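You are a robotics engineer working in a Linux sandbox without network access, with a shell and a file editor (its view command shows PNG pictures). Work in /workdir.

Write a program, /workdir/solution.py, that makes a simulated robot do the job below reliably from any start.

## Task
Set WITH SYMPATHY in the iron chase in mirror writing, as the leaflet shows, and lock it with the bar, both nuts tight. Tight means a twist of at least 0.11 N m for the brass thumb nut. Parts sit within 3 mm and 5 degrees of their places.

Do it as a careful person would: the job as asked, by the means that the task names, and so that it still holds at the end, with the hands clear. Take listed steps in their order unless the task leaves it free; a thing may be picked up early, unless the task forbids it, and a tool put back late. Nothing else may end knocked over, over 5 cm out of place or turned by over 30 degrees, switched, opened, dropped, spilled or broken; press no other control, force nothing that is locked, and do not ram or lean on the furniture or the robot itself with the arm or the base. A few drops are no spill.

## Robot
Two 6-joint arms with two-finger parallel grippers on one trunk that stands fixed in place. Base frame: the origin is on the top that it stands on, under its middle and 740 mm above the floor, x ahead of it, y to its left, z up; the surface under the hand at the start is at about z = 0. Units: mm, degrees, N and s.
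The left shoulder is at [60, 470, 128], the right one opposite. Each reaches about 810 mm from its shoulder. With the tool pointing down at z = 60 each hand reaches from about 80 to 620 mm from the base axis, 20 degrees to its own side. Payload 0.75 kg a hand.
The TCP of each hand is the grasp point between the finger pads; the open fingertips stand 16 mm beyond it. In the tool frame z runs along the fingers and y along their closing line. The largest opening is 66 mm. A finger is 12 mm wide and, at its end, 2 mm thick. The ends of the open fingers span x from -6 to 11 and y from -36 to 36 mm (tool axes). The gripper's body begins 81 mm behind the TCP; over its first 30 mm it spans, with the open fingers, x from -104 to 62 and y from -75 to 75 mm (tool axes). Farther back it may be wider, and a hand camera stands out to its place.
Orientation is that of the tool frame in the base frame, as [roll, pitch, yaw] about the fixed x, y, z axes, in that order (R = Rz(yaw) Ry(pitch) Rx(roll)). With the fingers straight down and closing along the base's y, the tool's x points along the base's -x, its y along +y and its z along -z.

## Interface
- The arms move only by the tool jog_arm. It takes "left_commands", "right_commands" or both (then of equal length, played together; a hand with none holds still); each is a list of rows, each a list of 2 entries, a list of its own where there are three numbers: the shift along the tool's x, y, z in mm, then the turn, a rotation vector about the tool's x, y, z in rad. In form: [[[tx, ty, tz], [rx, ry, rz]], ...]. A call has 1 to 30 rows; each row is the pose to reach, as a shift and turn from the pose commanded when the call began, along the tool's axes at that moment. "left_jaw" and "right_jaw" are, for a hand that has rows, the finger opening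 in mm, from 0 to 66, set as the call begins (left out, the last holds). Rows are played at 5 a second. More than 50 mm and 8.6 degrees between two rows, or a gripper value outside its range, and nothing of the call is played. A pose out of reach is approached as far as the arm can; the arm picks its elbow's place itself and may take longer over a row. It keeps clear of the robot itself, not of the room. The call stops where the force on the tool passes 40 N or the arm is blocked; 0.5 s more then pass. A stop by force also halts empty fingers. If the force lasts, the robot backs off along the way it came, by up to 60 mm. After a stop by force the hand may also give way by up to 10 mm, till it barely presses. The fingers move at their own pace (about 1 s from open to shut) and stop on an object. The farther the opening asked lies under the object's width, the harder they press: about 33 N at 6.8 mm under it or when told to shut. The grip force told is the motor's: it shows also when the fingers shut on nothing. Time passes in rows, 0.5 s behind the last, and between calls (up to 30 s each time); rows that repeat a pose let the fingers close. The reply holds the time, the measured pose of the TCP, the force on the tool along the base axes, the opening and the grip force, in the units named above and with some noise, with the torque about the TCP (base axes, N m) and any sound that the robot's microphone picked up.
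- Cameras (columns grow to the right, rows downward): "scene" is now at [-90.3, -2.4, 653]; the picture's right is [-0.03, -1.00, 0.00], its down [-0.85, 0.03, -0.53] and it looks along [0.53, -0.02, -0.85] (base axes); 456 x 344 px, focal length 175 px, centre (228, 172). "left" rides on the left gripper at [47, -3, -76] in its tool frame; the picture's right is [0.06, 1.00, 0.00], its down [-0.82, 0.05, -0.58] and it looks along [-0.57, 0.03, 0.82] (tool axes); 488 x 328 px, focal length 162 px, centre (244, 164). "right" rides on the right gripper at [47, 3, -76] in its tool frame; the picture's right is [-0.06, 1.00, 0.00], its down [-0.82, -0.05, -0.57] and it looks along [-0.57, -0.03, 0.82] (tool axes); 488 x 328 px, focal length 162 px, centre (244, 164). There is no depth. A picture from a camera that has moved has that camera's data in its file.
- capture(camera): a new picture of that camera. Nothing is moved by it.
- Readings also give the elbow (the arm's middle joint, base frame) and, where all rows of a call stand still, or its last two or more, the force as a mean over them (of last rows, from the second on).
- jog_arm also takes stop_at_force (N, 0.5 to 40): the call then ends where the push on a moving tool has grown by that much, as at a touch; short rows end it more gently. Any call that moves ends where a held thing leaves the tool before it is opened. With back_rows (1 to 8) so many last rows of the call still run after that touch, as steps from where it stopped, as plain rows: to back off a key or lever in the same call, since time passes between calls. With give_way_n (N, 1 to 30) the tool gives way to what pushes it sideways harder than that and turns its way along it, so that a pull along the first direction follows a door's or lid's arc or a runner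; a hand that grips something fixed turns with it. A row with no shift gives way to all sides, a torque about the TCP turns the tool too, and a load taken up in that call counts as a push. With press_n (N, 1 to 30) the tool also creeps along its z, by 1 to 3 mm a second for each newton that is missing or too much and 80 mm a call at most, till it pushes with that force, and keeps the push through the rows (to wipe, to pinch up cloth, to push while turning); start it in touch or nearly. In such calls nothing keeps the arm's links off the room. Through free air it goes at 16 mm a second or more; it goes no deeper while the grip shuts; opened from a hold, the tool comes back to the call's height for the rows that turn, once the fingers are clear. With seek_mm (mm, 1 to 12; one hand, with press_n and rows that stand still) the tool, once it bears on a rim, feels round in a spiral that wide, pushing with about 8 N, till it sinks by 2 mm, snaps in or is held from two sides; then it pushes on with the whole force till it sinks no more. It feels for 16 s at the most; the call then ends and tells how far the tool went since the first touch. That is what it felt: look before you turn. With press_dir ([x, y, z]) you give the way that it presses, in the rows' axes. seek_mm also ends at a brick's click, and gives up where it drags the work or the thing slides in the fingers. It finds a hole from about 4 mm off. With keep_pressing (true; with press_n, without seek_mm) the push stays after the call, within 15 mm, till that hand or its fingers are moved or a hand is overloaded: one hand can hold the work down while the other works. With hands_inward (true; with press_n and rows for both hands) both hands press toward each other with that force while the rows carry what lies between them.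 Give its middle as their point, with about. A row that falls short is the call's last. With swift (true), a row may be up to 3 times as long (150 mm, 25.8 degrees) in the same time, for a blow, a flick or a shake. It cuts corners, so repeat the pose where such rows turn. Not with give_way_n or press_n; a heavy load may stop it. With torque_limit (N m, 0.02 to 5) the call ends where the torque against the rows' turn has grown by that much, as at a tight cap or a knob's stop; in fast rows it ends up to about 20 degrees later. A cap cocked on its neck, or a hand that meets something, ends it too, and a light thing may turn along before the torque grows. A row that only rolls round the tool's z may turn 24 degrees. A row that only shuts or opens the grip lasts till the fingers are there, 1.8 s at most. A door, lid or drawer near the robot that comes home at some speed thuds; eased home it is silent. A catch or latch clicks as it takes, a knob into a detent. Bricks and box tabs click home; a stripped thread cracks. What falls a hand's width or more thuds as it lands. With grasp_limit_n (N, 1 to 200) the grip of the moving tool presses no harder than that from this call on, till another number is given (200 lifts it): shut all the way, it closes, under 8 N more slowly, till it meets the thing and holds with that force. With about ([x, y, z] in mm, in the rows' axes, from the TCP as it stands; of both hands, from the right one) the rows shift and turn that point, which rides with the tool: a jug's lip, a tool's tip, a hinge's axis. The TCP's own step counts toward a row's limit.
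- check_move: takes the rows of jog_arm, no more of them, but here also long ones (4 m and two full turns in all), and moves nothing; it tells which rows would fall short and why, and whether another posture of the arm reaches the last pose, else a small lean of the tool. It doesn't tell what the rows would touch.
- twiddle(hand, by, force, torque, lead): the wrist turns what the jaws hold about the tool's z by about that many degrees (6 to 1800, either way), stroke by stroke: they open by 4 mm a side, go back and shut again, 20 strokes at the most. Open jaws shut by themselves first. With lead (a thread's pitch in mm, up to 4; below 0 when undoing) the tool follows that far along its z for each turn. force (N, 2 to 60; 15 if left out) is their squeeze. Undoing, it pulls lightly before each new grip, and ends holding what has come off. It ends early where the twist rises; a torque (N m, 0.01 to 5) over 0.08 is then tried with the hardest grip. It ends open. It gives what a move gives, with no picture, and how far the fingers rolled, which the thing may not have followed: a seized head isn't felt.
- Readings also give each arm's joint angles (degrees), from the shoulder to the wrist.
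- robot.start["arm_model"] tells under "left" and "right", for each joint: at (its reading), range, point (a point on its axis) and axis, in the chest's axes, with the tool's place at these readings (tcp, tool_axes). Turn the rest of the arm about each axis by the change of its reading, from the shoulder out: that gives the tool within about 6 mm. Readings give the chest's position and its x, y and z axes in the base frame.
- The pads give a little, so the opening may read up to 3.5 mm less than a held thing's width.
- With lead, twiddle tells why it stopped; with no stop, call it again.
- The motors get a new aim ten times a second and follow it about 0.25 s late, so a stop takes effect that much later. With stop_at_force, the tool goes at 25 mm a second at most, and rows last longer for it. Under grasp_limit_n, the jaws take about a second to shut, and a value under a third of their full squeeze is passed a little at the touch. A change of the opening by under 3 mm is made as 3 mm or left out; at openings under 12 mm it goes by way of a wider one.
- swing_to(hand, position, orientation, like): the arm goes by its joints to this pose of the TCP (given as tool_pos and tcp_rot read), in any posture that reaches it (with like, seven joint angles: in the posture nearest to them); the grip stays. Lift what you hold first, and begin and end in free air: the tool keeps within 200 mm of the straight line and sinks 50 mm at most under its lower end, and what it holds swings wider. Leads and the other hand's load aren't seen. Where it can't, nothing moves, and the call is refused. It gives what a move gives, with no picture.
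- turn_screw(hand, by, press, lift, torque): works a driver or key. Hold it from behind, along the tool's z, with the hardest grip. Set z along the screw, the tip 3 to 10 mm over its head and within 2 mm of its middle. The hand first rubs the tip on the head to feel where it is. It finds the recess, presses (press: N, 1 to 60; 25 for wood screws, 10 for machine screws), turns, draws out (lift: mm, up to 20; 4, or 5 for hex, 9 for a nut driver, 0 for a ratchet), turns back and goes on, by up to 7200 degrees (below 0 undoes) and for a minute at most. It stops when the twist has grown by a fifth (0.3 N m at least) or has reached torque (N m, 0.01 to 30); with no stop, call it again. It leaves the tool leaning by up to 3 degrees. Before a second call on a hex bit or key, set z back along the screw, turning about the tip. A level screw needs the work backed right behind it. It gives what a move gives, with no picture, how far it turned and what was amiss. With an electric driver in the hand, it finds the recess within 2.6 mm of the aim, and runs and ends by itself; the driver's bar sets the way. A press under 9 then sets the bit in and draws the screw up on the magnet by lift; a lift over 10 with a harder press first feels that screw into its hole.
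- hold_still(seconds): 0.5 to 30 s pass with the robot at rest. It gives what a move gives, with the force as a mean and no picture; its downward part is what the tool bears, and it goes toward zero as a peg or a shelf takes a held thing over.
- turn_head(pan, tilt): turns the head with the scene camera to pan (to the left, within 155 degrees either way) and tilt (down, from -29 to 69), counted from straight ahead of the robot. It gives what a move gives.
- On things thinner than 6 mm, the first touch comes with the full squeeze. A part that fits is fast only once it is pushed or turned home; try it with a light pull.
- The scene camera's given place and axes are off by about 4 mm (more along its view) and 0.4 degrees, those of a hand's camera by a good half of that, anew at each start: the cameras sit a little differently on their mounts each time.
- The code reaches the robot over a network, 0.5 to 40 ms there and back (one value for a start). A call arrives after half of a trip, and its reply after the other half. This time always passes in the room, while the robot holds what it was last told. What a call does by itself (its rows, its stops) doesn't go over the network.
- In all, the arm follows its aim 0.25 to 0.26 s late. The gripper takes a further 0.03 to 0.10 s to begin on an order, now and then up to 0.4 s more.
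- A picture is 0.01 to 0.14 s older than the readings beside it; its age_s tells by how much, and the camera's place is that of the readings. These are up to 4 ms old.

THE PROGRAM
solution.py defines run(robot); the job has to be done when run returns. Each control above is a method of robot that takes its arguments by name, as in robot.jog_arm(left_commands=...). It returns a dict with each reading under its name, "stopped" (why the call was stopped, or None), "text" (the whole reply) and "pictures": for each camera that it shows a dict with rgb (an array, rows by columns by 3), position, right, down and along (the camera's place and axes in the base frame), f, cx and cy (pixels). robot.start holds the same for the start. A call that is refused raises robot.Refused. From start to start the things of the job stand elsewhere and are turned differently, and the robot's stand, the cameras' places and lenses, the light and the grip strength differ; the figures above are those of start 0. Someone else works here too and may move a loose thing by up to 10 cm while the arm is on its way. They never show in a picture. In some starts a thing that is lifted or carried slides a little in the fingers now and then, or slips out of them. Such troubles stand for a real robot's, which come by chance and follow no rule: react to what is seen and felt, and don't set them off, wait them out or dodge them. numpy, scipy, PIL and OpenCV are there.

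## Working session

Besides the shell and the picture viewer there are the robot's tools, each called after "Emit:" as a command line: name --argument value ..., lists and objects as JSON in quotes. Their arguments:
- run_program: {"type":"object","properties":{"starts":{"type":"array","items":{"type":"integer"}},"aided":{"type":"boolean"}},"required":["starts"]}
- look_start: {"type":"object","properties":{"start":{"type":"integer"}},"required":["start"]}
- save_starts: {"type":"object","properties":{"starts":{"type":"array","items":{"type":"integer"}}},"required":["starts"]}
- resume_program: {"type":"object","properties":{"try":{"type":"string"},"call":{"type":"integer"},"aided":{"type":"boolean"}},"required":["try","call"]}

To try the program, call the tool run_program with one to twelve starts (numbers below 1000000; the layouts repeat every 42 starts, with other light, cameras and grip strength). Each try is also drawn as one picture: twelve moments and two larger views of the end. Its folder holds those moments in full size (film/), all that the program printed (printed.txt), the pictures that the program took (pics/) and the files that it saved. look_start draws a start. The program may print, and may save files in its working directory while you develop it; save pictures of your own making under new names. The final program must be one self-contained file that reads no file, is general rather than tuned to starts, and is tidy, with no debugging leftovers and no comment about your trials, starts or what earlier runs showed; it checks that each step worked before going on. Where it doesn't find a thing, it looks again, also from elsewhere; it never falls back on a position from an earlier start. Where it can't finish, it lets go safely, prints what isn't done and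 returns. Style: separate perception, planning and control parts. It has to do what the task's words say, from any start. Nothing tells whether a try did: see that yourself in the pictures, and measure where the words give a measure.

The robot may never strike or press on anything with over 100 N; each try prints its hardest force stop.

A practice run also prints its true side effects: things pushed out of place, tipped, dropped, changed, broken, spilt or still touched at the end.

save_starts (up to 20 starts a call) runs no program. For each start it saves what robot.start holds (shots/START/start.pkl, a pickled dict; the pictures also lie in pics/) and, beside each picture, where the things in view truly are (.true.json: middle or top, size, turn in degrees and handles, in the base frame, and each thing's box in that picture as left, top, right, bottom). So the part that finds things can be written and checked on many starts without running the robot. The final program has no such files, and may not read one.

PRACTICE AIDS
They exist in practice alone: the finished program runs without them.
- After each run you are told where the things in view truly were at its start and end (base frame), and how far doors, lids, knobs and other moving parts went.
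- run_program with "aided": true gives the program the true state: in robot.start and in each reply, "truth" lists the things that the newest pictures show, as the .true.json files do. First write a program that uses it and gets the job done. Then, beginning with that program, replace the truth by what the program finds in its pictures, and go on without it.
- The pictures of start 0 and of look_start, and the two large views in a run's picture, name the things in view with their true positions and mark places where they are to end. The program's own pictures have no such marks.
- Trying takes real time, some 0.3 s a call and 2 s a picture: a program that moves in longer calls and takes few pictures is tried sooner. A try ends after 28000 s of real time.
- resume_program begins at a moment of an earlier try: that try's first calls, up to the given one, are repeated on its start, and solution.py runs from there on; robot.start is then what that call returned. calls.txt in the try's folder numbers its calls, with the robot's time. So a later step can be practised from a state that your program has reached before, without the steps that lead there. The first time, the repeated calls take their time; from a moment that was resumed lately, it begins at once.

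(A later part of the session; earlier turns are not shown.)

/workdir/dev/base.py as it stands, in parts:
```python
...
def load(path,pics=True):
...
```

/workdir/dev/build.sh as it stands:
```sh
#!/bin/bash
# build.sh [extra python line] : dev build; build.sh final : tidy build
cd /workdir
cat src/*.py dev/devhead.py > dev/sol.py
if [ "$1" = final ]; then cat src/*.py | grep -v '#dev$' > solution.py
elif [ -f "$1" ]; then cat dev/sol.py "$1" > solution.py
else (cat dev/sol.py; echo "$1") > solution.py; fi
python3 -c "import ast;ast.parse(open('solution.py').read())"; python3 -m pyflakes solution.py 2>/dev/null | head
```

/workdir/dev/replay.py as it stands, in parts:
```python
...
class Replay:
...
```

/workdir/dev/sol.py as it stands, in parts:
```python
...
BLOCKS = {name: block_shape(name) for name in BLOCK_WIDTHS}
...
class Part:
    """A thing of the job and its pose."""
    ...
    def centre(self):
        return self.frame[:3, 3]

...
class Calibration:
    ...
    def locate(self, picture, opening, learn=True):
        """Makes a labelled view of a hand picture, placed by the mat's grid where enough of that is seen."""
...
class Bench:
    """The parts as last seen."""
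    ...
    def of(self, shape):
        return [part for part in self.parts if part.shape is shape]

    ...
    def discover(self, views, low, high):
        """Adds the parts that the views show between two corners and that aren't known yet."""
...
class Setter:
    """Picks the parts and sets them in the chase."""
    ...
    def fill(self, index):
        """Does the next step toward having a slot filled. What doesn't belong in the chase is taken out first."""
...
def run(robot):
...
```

```bash
cd /workdir && cp tmp/final_060.py solution.py && cat > dev/e_ph.py <<'E'
import sys,os,pickle,json,importlib.util,glob; sys.path.insert(0,'/workdir/dev')
from replay import *
from PIL import Image
d='/workdir/runs/063_start5069'
os.makedirs('/tmp/start5069',exist_ok=True); os.chdir('/tmp/start5069')
import sol as m
m.Logged=lambda r:r; fill=m.Setter.fill; K={}
def f2(s,i):
    if i==8: K['s']=s; raise KeyboardInterrupt
    return fill(s,i)
m.Setter.fill=f2
if not os.path.exists('s.pkl'):
    try: m.run(Replay(d))
    except KeyboardInterrupt: pass
    s=K['s']
    pickle.dump(dict(parts=[(p.shape.name,{k:v for k,v in p.__dict__.items() if k not in('shape','views')}) for p in s.bench.parts],leaflet=s.bench.leaflet,cal=[a.calibration for a in s.scout.arms]),open('s.pkl','wb'))
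S=pickle.load(open('s.pkl','rb'))
SH={**m.BLOCKS,'strip':m.STRIP,'chase':m.CHASE,'bar':m.BAR,'nut':m.NUT}
def bench():
    b=m.Bench(); b.leaflet=S['leaflet']
    for n,k in S['parts']:
        p=m.Part(SH[n],None); p.__dict__.update(k); b.parts.append(p)
    return b
def view(n,o=66):
    p=glob.glob('/workdir/runs/062_start5069/pics/%03d_*.png'%n)[0][:-4]; j={k:np.array(v) if isinstance(v,list) else v for k,v in json.load(open(p+'.json')).items()}
    j['rgb']=np.array(Image.open(p+'.png').convert('RGB')); return S['cal'][p.endswith('right')].locate(j,o,False)
m.say=print
if __name__=='__main__':
    b=bench(); print(*map(m.desc,b.parts),sep='\n')
    V={n:view(n) for n in (346,348,350,352,354,356,359,361,363,365,367,369,371,375,377,380,382,384)}
    for n,v in V.items(): print(n,v.frame[:3,3].round(),v.located)
    y=min(b.of(m.BLOCKS['Y']),key=lambda p:p.centre[1]); b.parts.remove(y)
    for ns in ((346,348,350),(346,348,350,352),(352,354,356,359,361),(352,354,356,359,361,363)):
        b2=bench(); b2.parts=[p for p in b2.parts if not np.allclose(p.centre,y.centre)]
        print(ns); b2.discover([V[n] for n in ns],np.array([-180.,-260]),np.array([90.,10]))
E
dev/build.sh; cp tmp/final_060.py solution.py; timeout 570 python3 dev/e_ph.py 2>&1 | tail -80
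```

```text
bar(72.8,0.2,18.2) y-0 t5 m0.83 g190 v0
nut(117.1,58.8,21.5) y-1 t0 m0.74 g89 v0F
nut(-87.8,139.2,21.5) y-1 t0 m0.77 g121 v0F
strip(124.5,323.4,17.4) y80 t0 m0.78 g166 v0F
strip(-26.9,0.1,23.7) y-0 t0 m0.66 g22 v0F
T(-4.9,11.4,28.8) y-90 t0 m0.83 g36 v0F
S(-49.1,-74.1,28.8) y-90 t0 m0.78 g30 v0F
A(-108.0,312.4,22.5) y-107 t0 m0.77 g209 v0F
P(-157.6,13.5,11.5) y152 t0 m0.68 g151 v0F
H(-5.5,29.8,28.8) y-90 t0 m0.75 g28 v0F
Y(-185.0,-172.4,11.5) y-150 t0 m0.77 g145 v0F
H(-170.1,-263.9,11.5) y-153 t0 m0.75 g203 v0F
M(7.0,236.1,22.5) y-173 t0 m0.66 g160 v0F
butterfly(-5.7,64.0,28.8) y-90 t0 m0.90 g46 v0F
W(-4.9,-26.8,28.8) y-90 t0 m0.76 g38 v0F
butterfly(-5.0,-59.8,28.8) y-90 t0 m0.94 g49 v0F
I(-4.7,-1.4,28.8) y90 t0 m0.85 g32 v0F
Y(-24.0,-312.6,22.5) y-80 t0 m0.74 g185 v0F
T(54.9,180.4,22.5) y56 t0 m0.73 g188 v0F?
346 [ -66. -139.  193.] True
348 [ -16. -153.  194.] True
350 [  -5. -140.  195.] True
352 [  38. -152.  204.] True
354 [  71. -119.  204.] True
356 [-113. -210.  204.] True
359 [ 46. -57. 204.] True
361 [-51. -55. 203.] True
363 [-102. -164.  100.] True
365 [ 103. -268.   99.] True
367 [  80. -293.   99.] True
369 [  77. -111.   97.] True
371 [  87. -105.   99.] True
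375 [-93.  51. 100.] False
377 [-65.  77.  97.] True
380 [-90. -95.  98.] True
382 [  88. -107.   98.] True
384 [  77. -111.   96.] True
(346, 348, 350)
   seed None [-4. -4. 23.] 0.91 I(-3.7,2.5,29.0) y90 t44 m0.50 g8 v3? False
   seed None [-140.   -4.   12.] 0.90 I(-142.1,-2.7,33.2) y-28 t84 m0.48 g5 v2? True
   seed None [ -4. -72.  23.] 0.61 I(-3.7,-80.1,38.9) y-110 t158 m0.23 g-9 v3? False
   seed None [ -4. -16.  23.] 0.57 M(-4.8,-27.8,28.8) y91 t0 m0.49 g25 v3F? False
   seed None [  -8. -208.   23.] 0.56 Y(-4.8,-213.4,22.5) y-84 t0 m0.83 g35 v3F? True
   seed None [-4.  8. 23.] 0.51 I(-10.7,-6.5,45.3) y-153 t127 m0.28 g-5 v3? False
   seed None [ 8.  0. 23.] 0.44 I(-5.8,1.5,29.5) y89 t43 m0.46 g7 v3? False
   seed None [-16.  -4.  23.] 0.36 I(-16.3,-3.6,47.6) y23 t175 m0.33 g-5 v3? True
   seed None [-152. -252.   12.] 0.36 I(-160.2,-253.5,24.8) y-156 t88 m0.55 g7 v1? False
(346, 348, 350, 352)
   seed None [-4. -4. 23.] 0.91 I(-6.7,-7.4,40.3) y-86 t98 m0.39 g1 v4? False
   seed None [-140.   -4.   12.] 0.90 I(-149.7,4.2,18.6) y-19 t176 m0.55 g16 v2? False
   seed None [-152. -252.   12.] 0.73 I(-167.7,-260.9,13.6) y-155 t91 m0.50 g7 v2? False
   seed None [  -8. -208.   23.] 0.61 Y(-4.8,-213.4,22.5) y-84 t0 m0.82 g43 v4F? True
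   seed None [ -4. -72.  23.] 0.61 I(-6.9,-83.1,48.8) y-106 t99 m0.34 g-3 v4? False
   seed None [ -4. -16.  23.] 0.60 A(-4.8,-29.3,28.8) y-91 t0 m0.44 g10 v4F? False
   seed None [-4.  8. 23.] 0.51 I(-8.5,-9.0,44.9) y75 t76 m0.46 g7 v4? False
      H H(-156.9,-22.3,11.5) y58 t0 m0.11 g-50 v3F? inv -0.0
   seed None [-140.  -16.   12.] 0.47 I(-142.4,-1.7,31.6) y-2 t74 m0.37 g-0 v3? True
      H H(-134.8,-241.6,10.8) y-151 t8 m0.15 g-30 v2? inv -0.0
   seed None [-140. -252.   12.] 0.46 I(-154.1,-254.8,27.6) y-106 t70 m0.29 g-3 v2? True
   seed None [ 8.  0. 23.] 0.42 I(-8.0,-0.3,33.0) y-92 t47 m0.45 g6 v4? False
   seed None [-16.  -4.  23.] 0.36 I(-6.5,-9.3,43.6) y84 t86 m0.38 g-0 v4? False
      H H(-147.1,-172.5,11.5) y111 t0 m0.18 g-10 v1F? inv -0.0
   seed None [-164. -168.   12.] 0.36 S(-175.7,-171.8,13.9) y-149 t104 m0.50 g3 v1? False
(352, 354, 356, 359, 361)
   seed None [-4.  0. 23.] 0.95 I(-6.6,1.3,35.8) y-131 t92 m0.66 g20 v3? False
   seed None [  -4. -212.   23.] 0.93 Y(-4.6,-213.4,22.5) y-84 t0 m0.77 g76 v4F? True
   seed None [ -4. -80.  23.] 0.57 I(-4.4,-81.1,31.2) y-97 t119 m0.39 g1 v4? False
   seed None [ -4. -12.  23.] 0.50 S(-7.2,-4.7,35.5) y-166 t109 m0.32 g-5 v3? False
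   seed None [-16.   0.  23.] 0.48 I(-5.5,-3.2,37.7) y86 t99 m0.50 g9 v3? False
   seed None [ 8. -4. 23.] 0.40 I(-4.5,-4.6,35.9) y169 t111 m0.47 g5 v3? False
   seed None [-16. -80.  23.] 0.36 I(-4.1,-80.5,35.4) y-95 t152 m0.49 g7 v4? False
(352, 354, 356, 359, 361, 363)
   seed None [-4.  0. 23.] 0.95 S(-7.6,-5.3,32.2) y-90 t90 m0.40 g2 v3F? False
   seed None [  -4. -212.   23.] 0.91 Y(-4.6,-213.6,22.5) y-84 t0 m0.80 g123 v5F? True
   seed None [ -4. -80.  23.] 0.57 I(-4.3,-80.6,34.5) y84 t122 m0.44 g3 v4? False
   seed None [ -4. -12.  23.] 0.50 I(-6.8,-3.4,26.4) y92 t94 m0.53 g14 v3? False
   seed None [-16.   0.  23.] 0.48 I(-6.9,3.3,36.0) y24 t102 m0.59 g17 v3? False
   seed None [ 8. -4. 23.] 0.40 I(-7.6,-1.8,32.2) y51 t90 m0.27 g-7 v3F? False
   seed None [-16. -80.  23.] 0.36 I(-8.4,-78.8,25.4) y-90 t100 m0.52 g8 v4? False
   seed None [-156. -252.   12.] 0.35 I(-166.3,-259.6,14.8) y-152 t88 m0.49 g11 v5? False
```

```bash
cd /workdir; md5sum solution.py tmp/final_060.py; wc -l solution.py; grep -c '#dev' solution.py; ls src; wc -l src/*; python3 -c "import ast;ast.parse(open('solution.py').read());print('ok')"
```

```text
015d5c09b7df5c429f0b10767e941bd9  solution.py
015d5c09b7df5c429f0b10767e941bd9  tmp/final_060.py
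2587 solution.py
0
10_geometry.py
20_shapes.py
30_camera.py
40_parts.py
50_chain.py
60_plan.py
70_arm.py
80_job.py
    96 src/10_geometry.py
   277 src/20_shapes.py
   342 src/30_camera.py
   533 src/40_parts.py
    63 src/50_chain.py
   342 src/60_plan.py
   207 src/70_arm.py
   777 src/80_job.py
  2637 total
ok
```

```bash
cd /workdir; sed -n 1,400p src/80_job.py
```

```text
class Scout:
    """Moves the hands about and keeps the bench's parts up to date from their pictures."""

    NEAR = np.array([[-225.0, -480.0], [205.0, 480.0]])
    WIDE = np.array([[-325.0, -560.0], [295.0, 560.0]])

    def __init__(self, robot):
        base = inverse(self._find_mat(robot))
        self.robot, self.bench = robot, Bench()
        self.arms = [Arm(robot, name, base) for name in ('left', 'right')]
        self.planner = Planner(self.bench, self.arms, base)

    @staticmethod
    def _find_mat(robot):
        mat = find_mat(robot.start['pictures']['scene'])
        for pan, tilt in itertools.product((0, 25, -25), (58, 45)):
            if mat is None:
                robot.turn_head(pan=pan, tilt=tilt)
                mat = find_mat(robot.capture(camera='scene')['pictures']['scene'])
        if mat is None:
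            raise Trouble('the mat was not found')
        return mat

    def _go(self, arm, goal, **options):
        arm.resume_aim()
        if np.linalg.norm(goal[:3, 3] - arm.tool()[:3, 3]) > 150:
            arm.anchor = np.eye(4)
        load = load_points(arm.load.shape, arm.held) if arm.load else None
        path = (self.planner.route(arm, arm.joints, goal, load, arm.load)
                or self.planner.route(arm, arm.joints, goal, load, arm.load, room=0.1))
        if path is None:
            raise Trouble(f'no free way for the {arm.name} arm')
        arm.parked = False
        arm.follow(path, 50 if arm.load else 70, rest=1, **options)

    def park(self, arm):
        if not arm.parked:
            self._go(arm, arm.calibration.tool(PARKED))
            arm.parked = True

    def travel(self, arm, goal, jaw=None):
        """Takes a hand to a pose through free air, with the other arm out of the way."""
        for other in self.arms:
            if other is not arm:
                self.park(other)
        self._go(arm, goal, **({} if jaw is None else {arm.name + '_jaw': jaw}))

    def back_off(self, arm):
        """Draws a hand out of the parts: an empty one along its fingers, a loaded one straight up."""
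        arm.resume_aim()
        tool = arm.tool()
        if arm.load:
            rise = SAFE_HEIGHT - 12 - apply(tool @ arm.held, arm.load.shape.corners)[:, 2].min()
            if rise > 0:
                arm.reach(shift(z=min(rise, 15)) @ tool, 8, free=False)
                path = [joints for joints in arm.line(shift(z=rise) @ tool) if arm.chain.slack(joints) > 0]
                arm.follow(path + [arm.solve(backed_off(tool))], 20, free=False)
        elif apply(tool, TIP)[2] < SAFE_HEIGHT:
            arm.reach(tool @ shift(z=-12), 7)
            arm.reach(backed_off(tool), rest=1)

    def observe(self, stations):
        """The views from these arms and tool poses."""
        views = []
        for arm in sorted(self.arms, key=lambda arm: arm.parked):
            goals = [tool for taker, tool in stations if taker is arm]
            while goals:
                goals.sort(key=lambda tool: -np.abs((arm.solve(tool) - arm.joints) * (3, 3, 3, 1, 1, 0.8)).max())
                try:
                    self.travel(arm, goals.pop(), 66)
                    views.append(arm.look())
                    say('  view', arm.name, arm.tool()[:3, 3], views[-1].located, len(arm.calibration.sightings), difference(arm.tool(), arm.calibration.tool(arm.joints)) * DD)  #dev
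                except Trouble:
                    say('  view failed', sys.exc_info()[1])  #dev
                    self.back_off(arm)
        return views

    def calibrate(self):
        """Lets each arm learn its errors from the mat, starting at a corner, where no grid line can be mistaken."""
        views = []
        for arm, side in zip(self.arms, (1, -1)):
            for x, y, yaw, tilt in ((-20, 310, 45, 0), (30, 400, -60, -12), (-60, 330, -20, 12), (60, 270, 80, 0)):
                choices = [pose(tool_down(side * (yaw + more) * DEG, tilt * DEG), (x, side * y, 135))
                           for more in (0, -30, 30, -60)]
                views += self.observe([(arm, tool) for tool in choices if self.planner.strain(arm, tool) < NEVER][:1])
        return views

    def survey(self, low, high, views=()):
        """Looks over the table between two corners, forgets the loose parts that are gone and adds new ones.

        A strip in the chase is kept, as the type may hide it."""
        low, high = np.maximum(low, self.WIDE[0]), np.minimum(high, self.WIDE[1])
        points = lattice(*[np.linspace(a, b, int((b - a) / 35) + 2) for a, b in zip(low, high)], [20.0])
        count = 3 + int(np.prod(high - low) / 26000)
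        stations = self.planner.viewpoints(points, UP, count, (120,), (-15, 0, 15, 30), 25 + count * 1.5, views)
        views = list(views) + self.observe(stations)
        if len(views) > count:
            views = [arm.calibration.locate(view.picture, view.opening, False)
                     for arm in self.arms for view in views if view.calibration is arm.calibration]
        for view in views_of(views, self.bench.chase.corners, 2) if self.bench.of(CHASE) else ():
            if np.linalg.norm(view.frame[:3, 3] - self.bench.chase.centre) < 240:
                self.check_chase(view)
        for part in self.bench.loose:
            hidden = part.shape is STRIP and any(within(part, chase) for chase in self.bench.of(CHASE))
            if (part.centre[:2] > low).all() and (part.centre[:2] < high).all() and not hidden:
                chosen = views_of(views, part.corners, 7)
                if not chosen or self.bench.fit(part, chosen).match < 0.5:
                    self.bench.parts.remove(part)
        self.bench.discover(views, low, high)
        for part in [part for part in self.bench.parts if not part.sure and not part.studies]:
            self.study(part)
        say('bench', *['\n    ' + desc(part) for part in self.bench.parts])  #dev

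    def take_stock(self):
        """Finds the leaflet, calibrates the arms and finds the parts; it looks again while the chase is missing."""
        for arm in self.arms:
            arm.swing(PARKED)
            self.park(arm)
        self.bench.leaflet = find_leaflet(self.robot.capture(camera='scene')['pictures']['scene'], self.planner.base)
        self.planner.fixtures.append(self.bench.leaflet)
        say('leaflet', self.bench.leaflet[0][1, 3] - self.bench.leaflet[1][1], self.bench.leaflet[0][1, 3] + self.bench.leaflet[1][1])  #dev
        views = self.calibrate()
        for _ in range(3):
            self.survey(*self.NEAR, views)
            if self.bench.of(CHASE):
                return
            views = []
        raise Trouble('the chase was not found')

    def study(self, part):
        """Looks at a part from several sides and reads it anew; drops it from the bench if nothing is there."""
        faces = np.vstack([np.eye(3), -np.eye(3)])
        normals = faces @ part.frame[:3, :3].T
        shown = normals[:, 2] > -0.5
        points = apply(part.frame, faces * part.shape.half)
        stations = self.planner.viewpoints(points[shown], normals[shown], 3, (80, 110), (-15, 0, 15, 30, 45), 25,
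                                           part.views)
        views = part.views[-5:] + self.observe(stations)
        say('study', desc(part))  #dev
        self.bench.parts.remove(part)
        found = [self.bench.refit(part.guess(), views)]
        if part.shape.name in BLOCKS:
            found = [self.bench.best_block(views, found[0].frame, part.shape.half),
                     self.bench.find_block(views, part.centre)]
        else:
            yaw = np.arctan2(-part.frame[0, 1], part.frame[1, 1])
            found.append(self.bench.find_other(part.shape, views, part.centre, yaw))
        best = max(filter(None, found), key=lambda other: other.gain, default=None)
        say('   ->', *[other and desc(other) for other in found])  #dev
        if best and best.match > 0.42 and self.bench.has_room(best):
            best.studies = part.studies + 1
            self.bench.parts.append(best)

    def search(self, shape, place):
        """Looks for a missing part in ever wider circles."""
        say('search', shape.name, place)  #dev
        count = len(self.bench.parts)
        for radius in (45, 135, 1000):
            radius += shape.half.max() - 15
            self.survey(place[:2] - radius, place[:2] + radius)
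            if len(self.bench.parts) > count:
                return

    def lose(self, part, place):
        self.bench.parts.remove(part)
        self.search(part.shape, place)

    def confirm(self, part, view, read):
        """Checks in a close view that a part is still where it was, and that a block is the one it was taken for."""
        moved = self.bench.track(part, view)
        say('    pick', moved, desc(self.bench.last))  #dev
        if moved is None:
            self.lose(part, part.centre)
        if moved is None or moved > 4:
            raise Trouble(f'the {part.shape.name} was not where it had been seen')
        if read and not self.bench.read_again(part):
            raise Trouble(f'the {part.shape.name} had been misread')
        if read and not part.sure and part.studies < 2:
            self.study(part)
            raise Trouble(f'the {part.shape.name} could not be read')

    def find_again(self, part, view, expected):
        """Measures a part that has just been put down or pushed; from more sides if one view leaves a doubt."""
        part.frame = expected
        self.bench.refit(part, [view])
        say('    rest', desc(part), difference(part.frame, expected) * DD)  #dev
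        leaning = part.shape.name in BLOCKS and lean(part.frame) > 6 * DEG
        if part.match < 0.55 or not part.flat and (leaning or not within(part, self.bench.chase)):
            count = len(self.bench.parts)
            self.study(part)
            if len(self.bench.parts) < count:
                self.search(part.shape, expected[:3, 3])
        elif part.shape.name in BLOCKS and not part.sure:
            self.bench.read_again(part)

    def check_chase(self, view):
        """Measures the chase in a view; False if it isn't where it was."""
        chase, solids = self.bench.chase, self.bench.around(self.bench.chase)
        fits = [fit_edges(chase.guess(), [view], solids, reaches, (give, give, 1e-3, 1e-5, 1e-5, give / 120))
                for give, reaches in ((0.15, (2, 1.5)), (2, (4, 2.5, 1.5)), (5, (12, 7, 4, 2.5, 1.5)))]
        best = fits[np.argmax([found.gain - doubt for found, doubt in zip(fits, (0, 5, 10))])]
        say('    chase', view.located, fits.index(best), *[f'{f.gain:.0f}' for f in fits], f'm{best.match:.2f}', best.centre[:2], f'{heading(best.frame) / DEG:.2f}')  #dev
        if best.match > 0.4:
            self.bench.move(chase, best.frame)
        return best.match > 0.4

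    def view_chase(self, seen):
        """Adds views of the inside of the chase to those seen; it is searched for if they don't show it."""
        for _ in range(3):
            points = apply(self.bench.chase.frame, lattice((-45, -10, 15, 45), (-75, -25, 25, 75), [15]))
            views = self.observe(self.planner.viewpoints(points, UP, 3, (90, 120), (-15, 0, 15, 30), 30, seen))
            if sum(map(self.check_chase, views)) > len(views) / 2:
                return seen + views
            self.find_chase()
        raise Trouble('the chase was not found again')

    def find_chase(self):
        """Finds the chase after it has been moved, with what is set in it."""
        old = self.bench.chase
        filling = [part for part in self.bench.parts if part.set]
        self.bench.parts = [part for part in self.bench.parts if part not in filling + [old]]
        self.survey(old.centre[:2] - 220, old.centre[:2] + 220)
        new = (self.bench.of(CHASE) or [old])[0]
        self.bench.parts = [part for part in self.bench.parts if not within(part, new)] + filling + [old]
        self.bench.move(old, new.frame)


class Setter:
    """Picks the parts and sets them in the chase."""

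    def __init__(self, scout):
        self.scout, self.bench, self.planner = scout, scout.bench, scout.planner
        self.filled, self.started, self.in_doubt, self.rolls = [None] * len(SLOTS), {}, False, 0

    def offset(self, part, index):
        """A part's shift and turn from its place, in the chase's axes."""
        frame = inverse(self.bench.chase.frame) @ part.frame
        steps = [difference(frame @ turned, SLOTS[index].frame) for turned in symmetries(part.shape)]
        return min(steps, key=lambda step: abs(step[5])) * (1, 1, 1, 1, 1, part.shape is not NUT)

    def strays(self, part, index):
        """The least and the most that a part's corners are off their places, along the chase's axes."""
        step, corners = self.offset(part, index), part.shape.corners @ SLOTS[index].frame[:3, :3].T
        shifts = step[:3] + corners @ turn(step[3:]).T - corners
        return shifts.min(0), shifts.max(0)

    def is_placed(self, part, index):
        """Whether a part lies so near its place that what follows will bring it home."""
        (low, high), (least, most) = self.strays(part, index), {
            NUT: ((-3, -3, -3), (3, 3, 9)), BAR: ((-2.5, -2.5, -4), (2.5, 2.5, 3)),
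            STRIP: ((-40, -9, -5), (5, 9, 5))}.get(part.shape, ((-4, -3, -4), (3, 7, 2.5)))
        return (low > least).all() and (high < most).all()

    def is_packed(self, strip, index):
        return self.is_placed(strip, index) and self.strays(strip, index)[0][0] > -1.2

    def is_followed(self, index):
        """Whether the next slot's part already lies in its place, where it holds this slot's."""
        shape = SLOTS[index + 1].shape
        return any(part.shape is shape and self.is_placed(part, index + 1) for part in self.bench.loose)

    def mark_set(self, part, index):
        say('HOME', index, part.shape.name, self.offset(part, index) * DD, 't', max(arm.reply['clock'] for arm in self.scout.arms), f'cpu {time.process_time():.0f}')  #dev
        self.filled[index], part.set = part, True
        self.in_doubt |= index + 1 < len(SLOTS) and SLOTS[index + 1].shape is BAR
        for arm in self.scout.arms:
            arm.elbow_room = ELBOW_ROOM

    def enclose(self, arm, goal):
        """Brings open fingers round a part."""
        arm.reach(goal @ shift(z=-22))
        arm.settle(goal @ shift(z=-22), 1.2, 3, 3)
        arm.creep(goal)
        rep(arm, '    at', goal)  #dev
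        if (inverse(arm.tool()) @ goal)[2, 3] > 6 or arm.settle(goal, 0.9, 1, 5) > 2.5:
            raise Trouble('the fingers did not get round a part')

    def take(self, move):
        """Checks that the part is as expected, grips it and lifts it."""
        part, (_, arm, grasp, opening) = move.part, move.pick
        self.scout.travel(arm, backed_off(part.frame @ grasp.entry), opening)
        KIND[0] = 'pick'  #dev
        self.scout.confirm(part, arm.look(), move.rest is None and part.shape.name in BLOCKS)
        self.enclose(arm, part.frame @ grasp.entry)
        arm.set_jaw(0)
        rep(arm, '    shut', part.frame @ grasp.entry)  #dev
        if not -4.5 < arm.opening - grasp.width < 1.5 + 12 * abs(grasp.roll):
            arm.set_jaw(opening)
            raise Trouble(f'the grip on the {part.shape.name} failed')
        if part.shape is STRIP and (arm.opening < STRIP_NARROW) != (grasp.width < 13) and self.rolls < 8:
            self.rolls += 1
            part.frame = part.frame @ pose(ry(np.pi / 2))
            arm.set_jaw(opening)
            raise Trouble('the strip lies on another face than it seemed to')
        held = inverse(arm.tool()) @ part.frame
        held = nudged(held, np.r_[0, -held[1, 3], 0, np.cross(held[:3, :3] @ grasp.hold[:3, 1], (0, 1, 0))])
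        arm.load, arm.held, part.views = part, held, []
        self.scout.back_off(arm)

    def check_load(self, arm):
        """Measures in a new picture how the part sits in the fingers. Returns the view."""
        KIND[0] = 'held'  #dev
        view, part = arm.look(), arm.load
        tool = arm.tool()
        tries = [fit_edges(part.guess(), [view], [], (4, 2.5, 1.5), (1, 0.3, 1.2, 0.01, 0.1, 0.015), tool[:3, :3])]
        for x, z, pitch in lattice((0, -4, 4), (0, 5), (0, -0.25, 0.25)) if tries[0].match < 0.62 else ():
            slip = np.array([x, 0, z, 0, pitch * (part.shape.half.max() < 30), 0])
            start = Part(part.shape, tool @ nudged(arm.held, slip))
            tries.append(fit_edges(start, [view], [], (7, 4, 2.5, 1.5), (3, 0.3, 3, 0.01, 0.2, 0.015), tool[:3, :3]))
        best = max(tries, key=lambda found: found.gain + 3 * (found is tries[0]))
        say('    held', f'm{best.match:.2f} n{best.support:.0f}', tries.index(best), difference(inverse(tool) @ best.frame, arm.held) * DD, arm.opening)  #dev
        if best.match < 0.4:
            raise Trouble(f'the {part.shape.name} is not seen in the fingers')
        part.frame, arm.held = best.frame, inverse(tool) @ best.frame
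        return view

    def let_go(self, arm, aside=()):
        part = arm.load
        part.frame, part.flat = arm.tool() @ arm.held, False
        arm.load = None
        arm.set_jaw(arm.opening + release_room(part.shape))
        if len(aside):
            arm.reach(shift(*aside) @ arm.tool(), 4, free=False)
        self.scout.back_off(arm)

    def check_rest(self, arm, part, expected):
        KIND[0] = 'rest'  #dev
        view = arm.look()
        if within(part, self.bench.chase):
            self.scout.check_chase(view)
        self.scout.find_again(part, view, expected)

    def lay_down(self, arm, target, rest):
        """Lays the load on the mat. A long part that is to roll over is stood on its edge and pushed on by a finger."""
        part, rolls = arm.load, arm.load.shape in (STRIP, BAR) and lean(target) > 30 * DEG
        self.scout.travel(arm, shift(z=55) @ target @ inverse(arm.held))
        with contextlib.suppress(Trouble):
            self.check_load(arm)
        goal = shift(z=-4 if rolls else 1) @ target @ inverse(arm.held)
        if not self.planner.is_clear(shift(z=6) @ goal, arm.opening, part):
            raise Trouble(f'the {part.shape.name} has turned in the fingers')
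        arm.reach(shift(z=14) @ goal)
        with contextlib.suppress(Trouble):
            arm.creep(goal)
        rep(arm, '    down', goal)  #dev
        if arm.miss(goal) > 10:
            raise Trouble(f'the {part.shape.name} could not be laid down')
        self.let_go(arm, 2 * (rest - target)[:2, 3] if rolls else ())
        self.check_rest(arm, part, rest)

    def _tool(self, arm, target, x, y, z, roll=0.0):
        """The tool's pose that has the load so far from a target, in the chase's axes."""
        return self.bench.chase.frame @ nudged(target, np.array([x, y, z, roll, 0, 0])) @ inverse(arm.held)

    def _aim(self, arm):
        if not self.scout.check_chase(self.check_load(arm)):
            raise Trouble('the chase is not where it was')

    def _bring(self, arm, target, *offset, limit=6.0):
        """Creeps with the load to an offset from a target, within a limit. Returns the offset that it has got to."""
        goal = self._tool(arm, target, *offset)
        arm.creep(goal, 4)
        rep(arm, '    bring' + str(np.round(offset[:3], 1)), goal)  #dev
        if arm.miss(goal, 3) > limit:
            raise Trouble(f'the {arm.load.shape.name} met something on its way')
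        return difference(inverse(self.bench.chase.frame) @ arm.tool() @ arm.held, target)[:3]

    def set_block(self, arm, index, target):
        """Lowers a block beside its place, slides it against the back and its neighbour, and eases off.

        The narrow I would topple under the push along the row, so the next block slides it home."""
        neighbour = index > 0 and SLOTS[index - 1].shape is not STRIP
        gap = max(self.strays(self.filled[index - 1], index - 1)[1][1], 0) if neighbour else 0
        self.scout.travel(arm, self._tool(arm, target, -4, gap + 4, 45))
        self._aim(arm)
        arm.reach(self._tool(arm, target, -4, gap + 4, 28), 12)
        if SLOTS[index].spare < 10:
            self._close_row(arm, target, gap)
        else:
            self._bring(arm, target, -4, gap + 4, 1.5, limit=3)
            self._bring(arm, target, 1.2, gap + 3, 1.2)
            if arm.load.shape is not BLOCKS['I']:
                y = self._bring(arm, target, 1.2, -2.2, 1.5)[1]
                self._bring(arm, target, 1.2, y + 0.8, 1.5)
        self.let_go(arm)

    def _close_row(self, arm, target, gap):
        """Packs a row with its last block held above the chase's wall, then lowers that along its neighbour.

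        The push deflects the arm across the row, which is made up for so that the block misses the back wall."""
        for ease in (-0.6, 0.4, -1.3, 1):
            self._bring(arm, target, -3.5, gap + 3, 16, limit=3.5)
            x, y, _ = self._bring(arm, target, -3.5, -2, 15.5)
            x = min(-3.5, -7 - x)
            if self._bring(arm, target, x, y + ease, 5.5, limit=NEVER)[2] < 10.2:
                self._bring(arm, target, -3.5, y + 0.6, 1.5, limit=7)
                if self._bring(arm, target, 1.2, y + 0.6, 1.5, limit=NEVER)[0] < -3:
                    self._bring(arm, target, 5, y + 0.6, 2.5, limit=NEVER)
```

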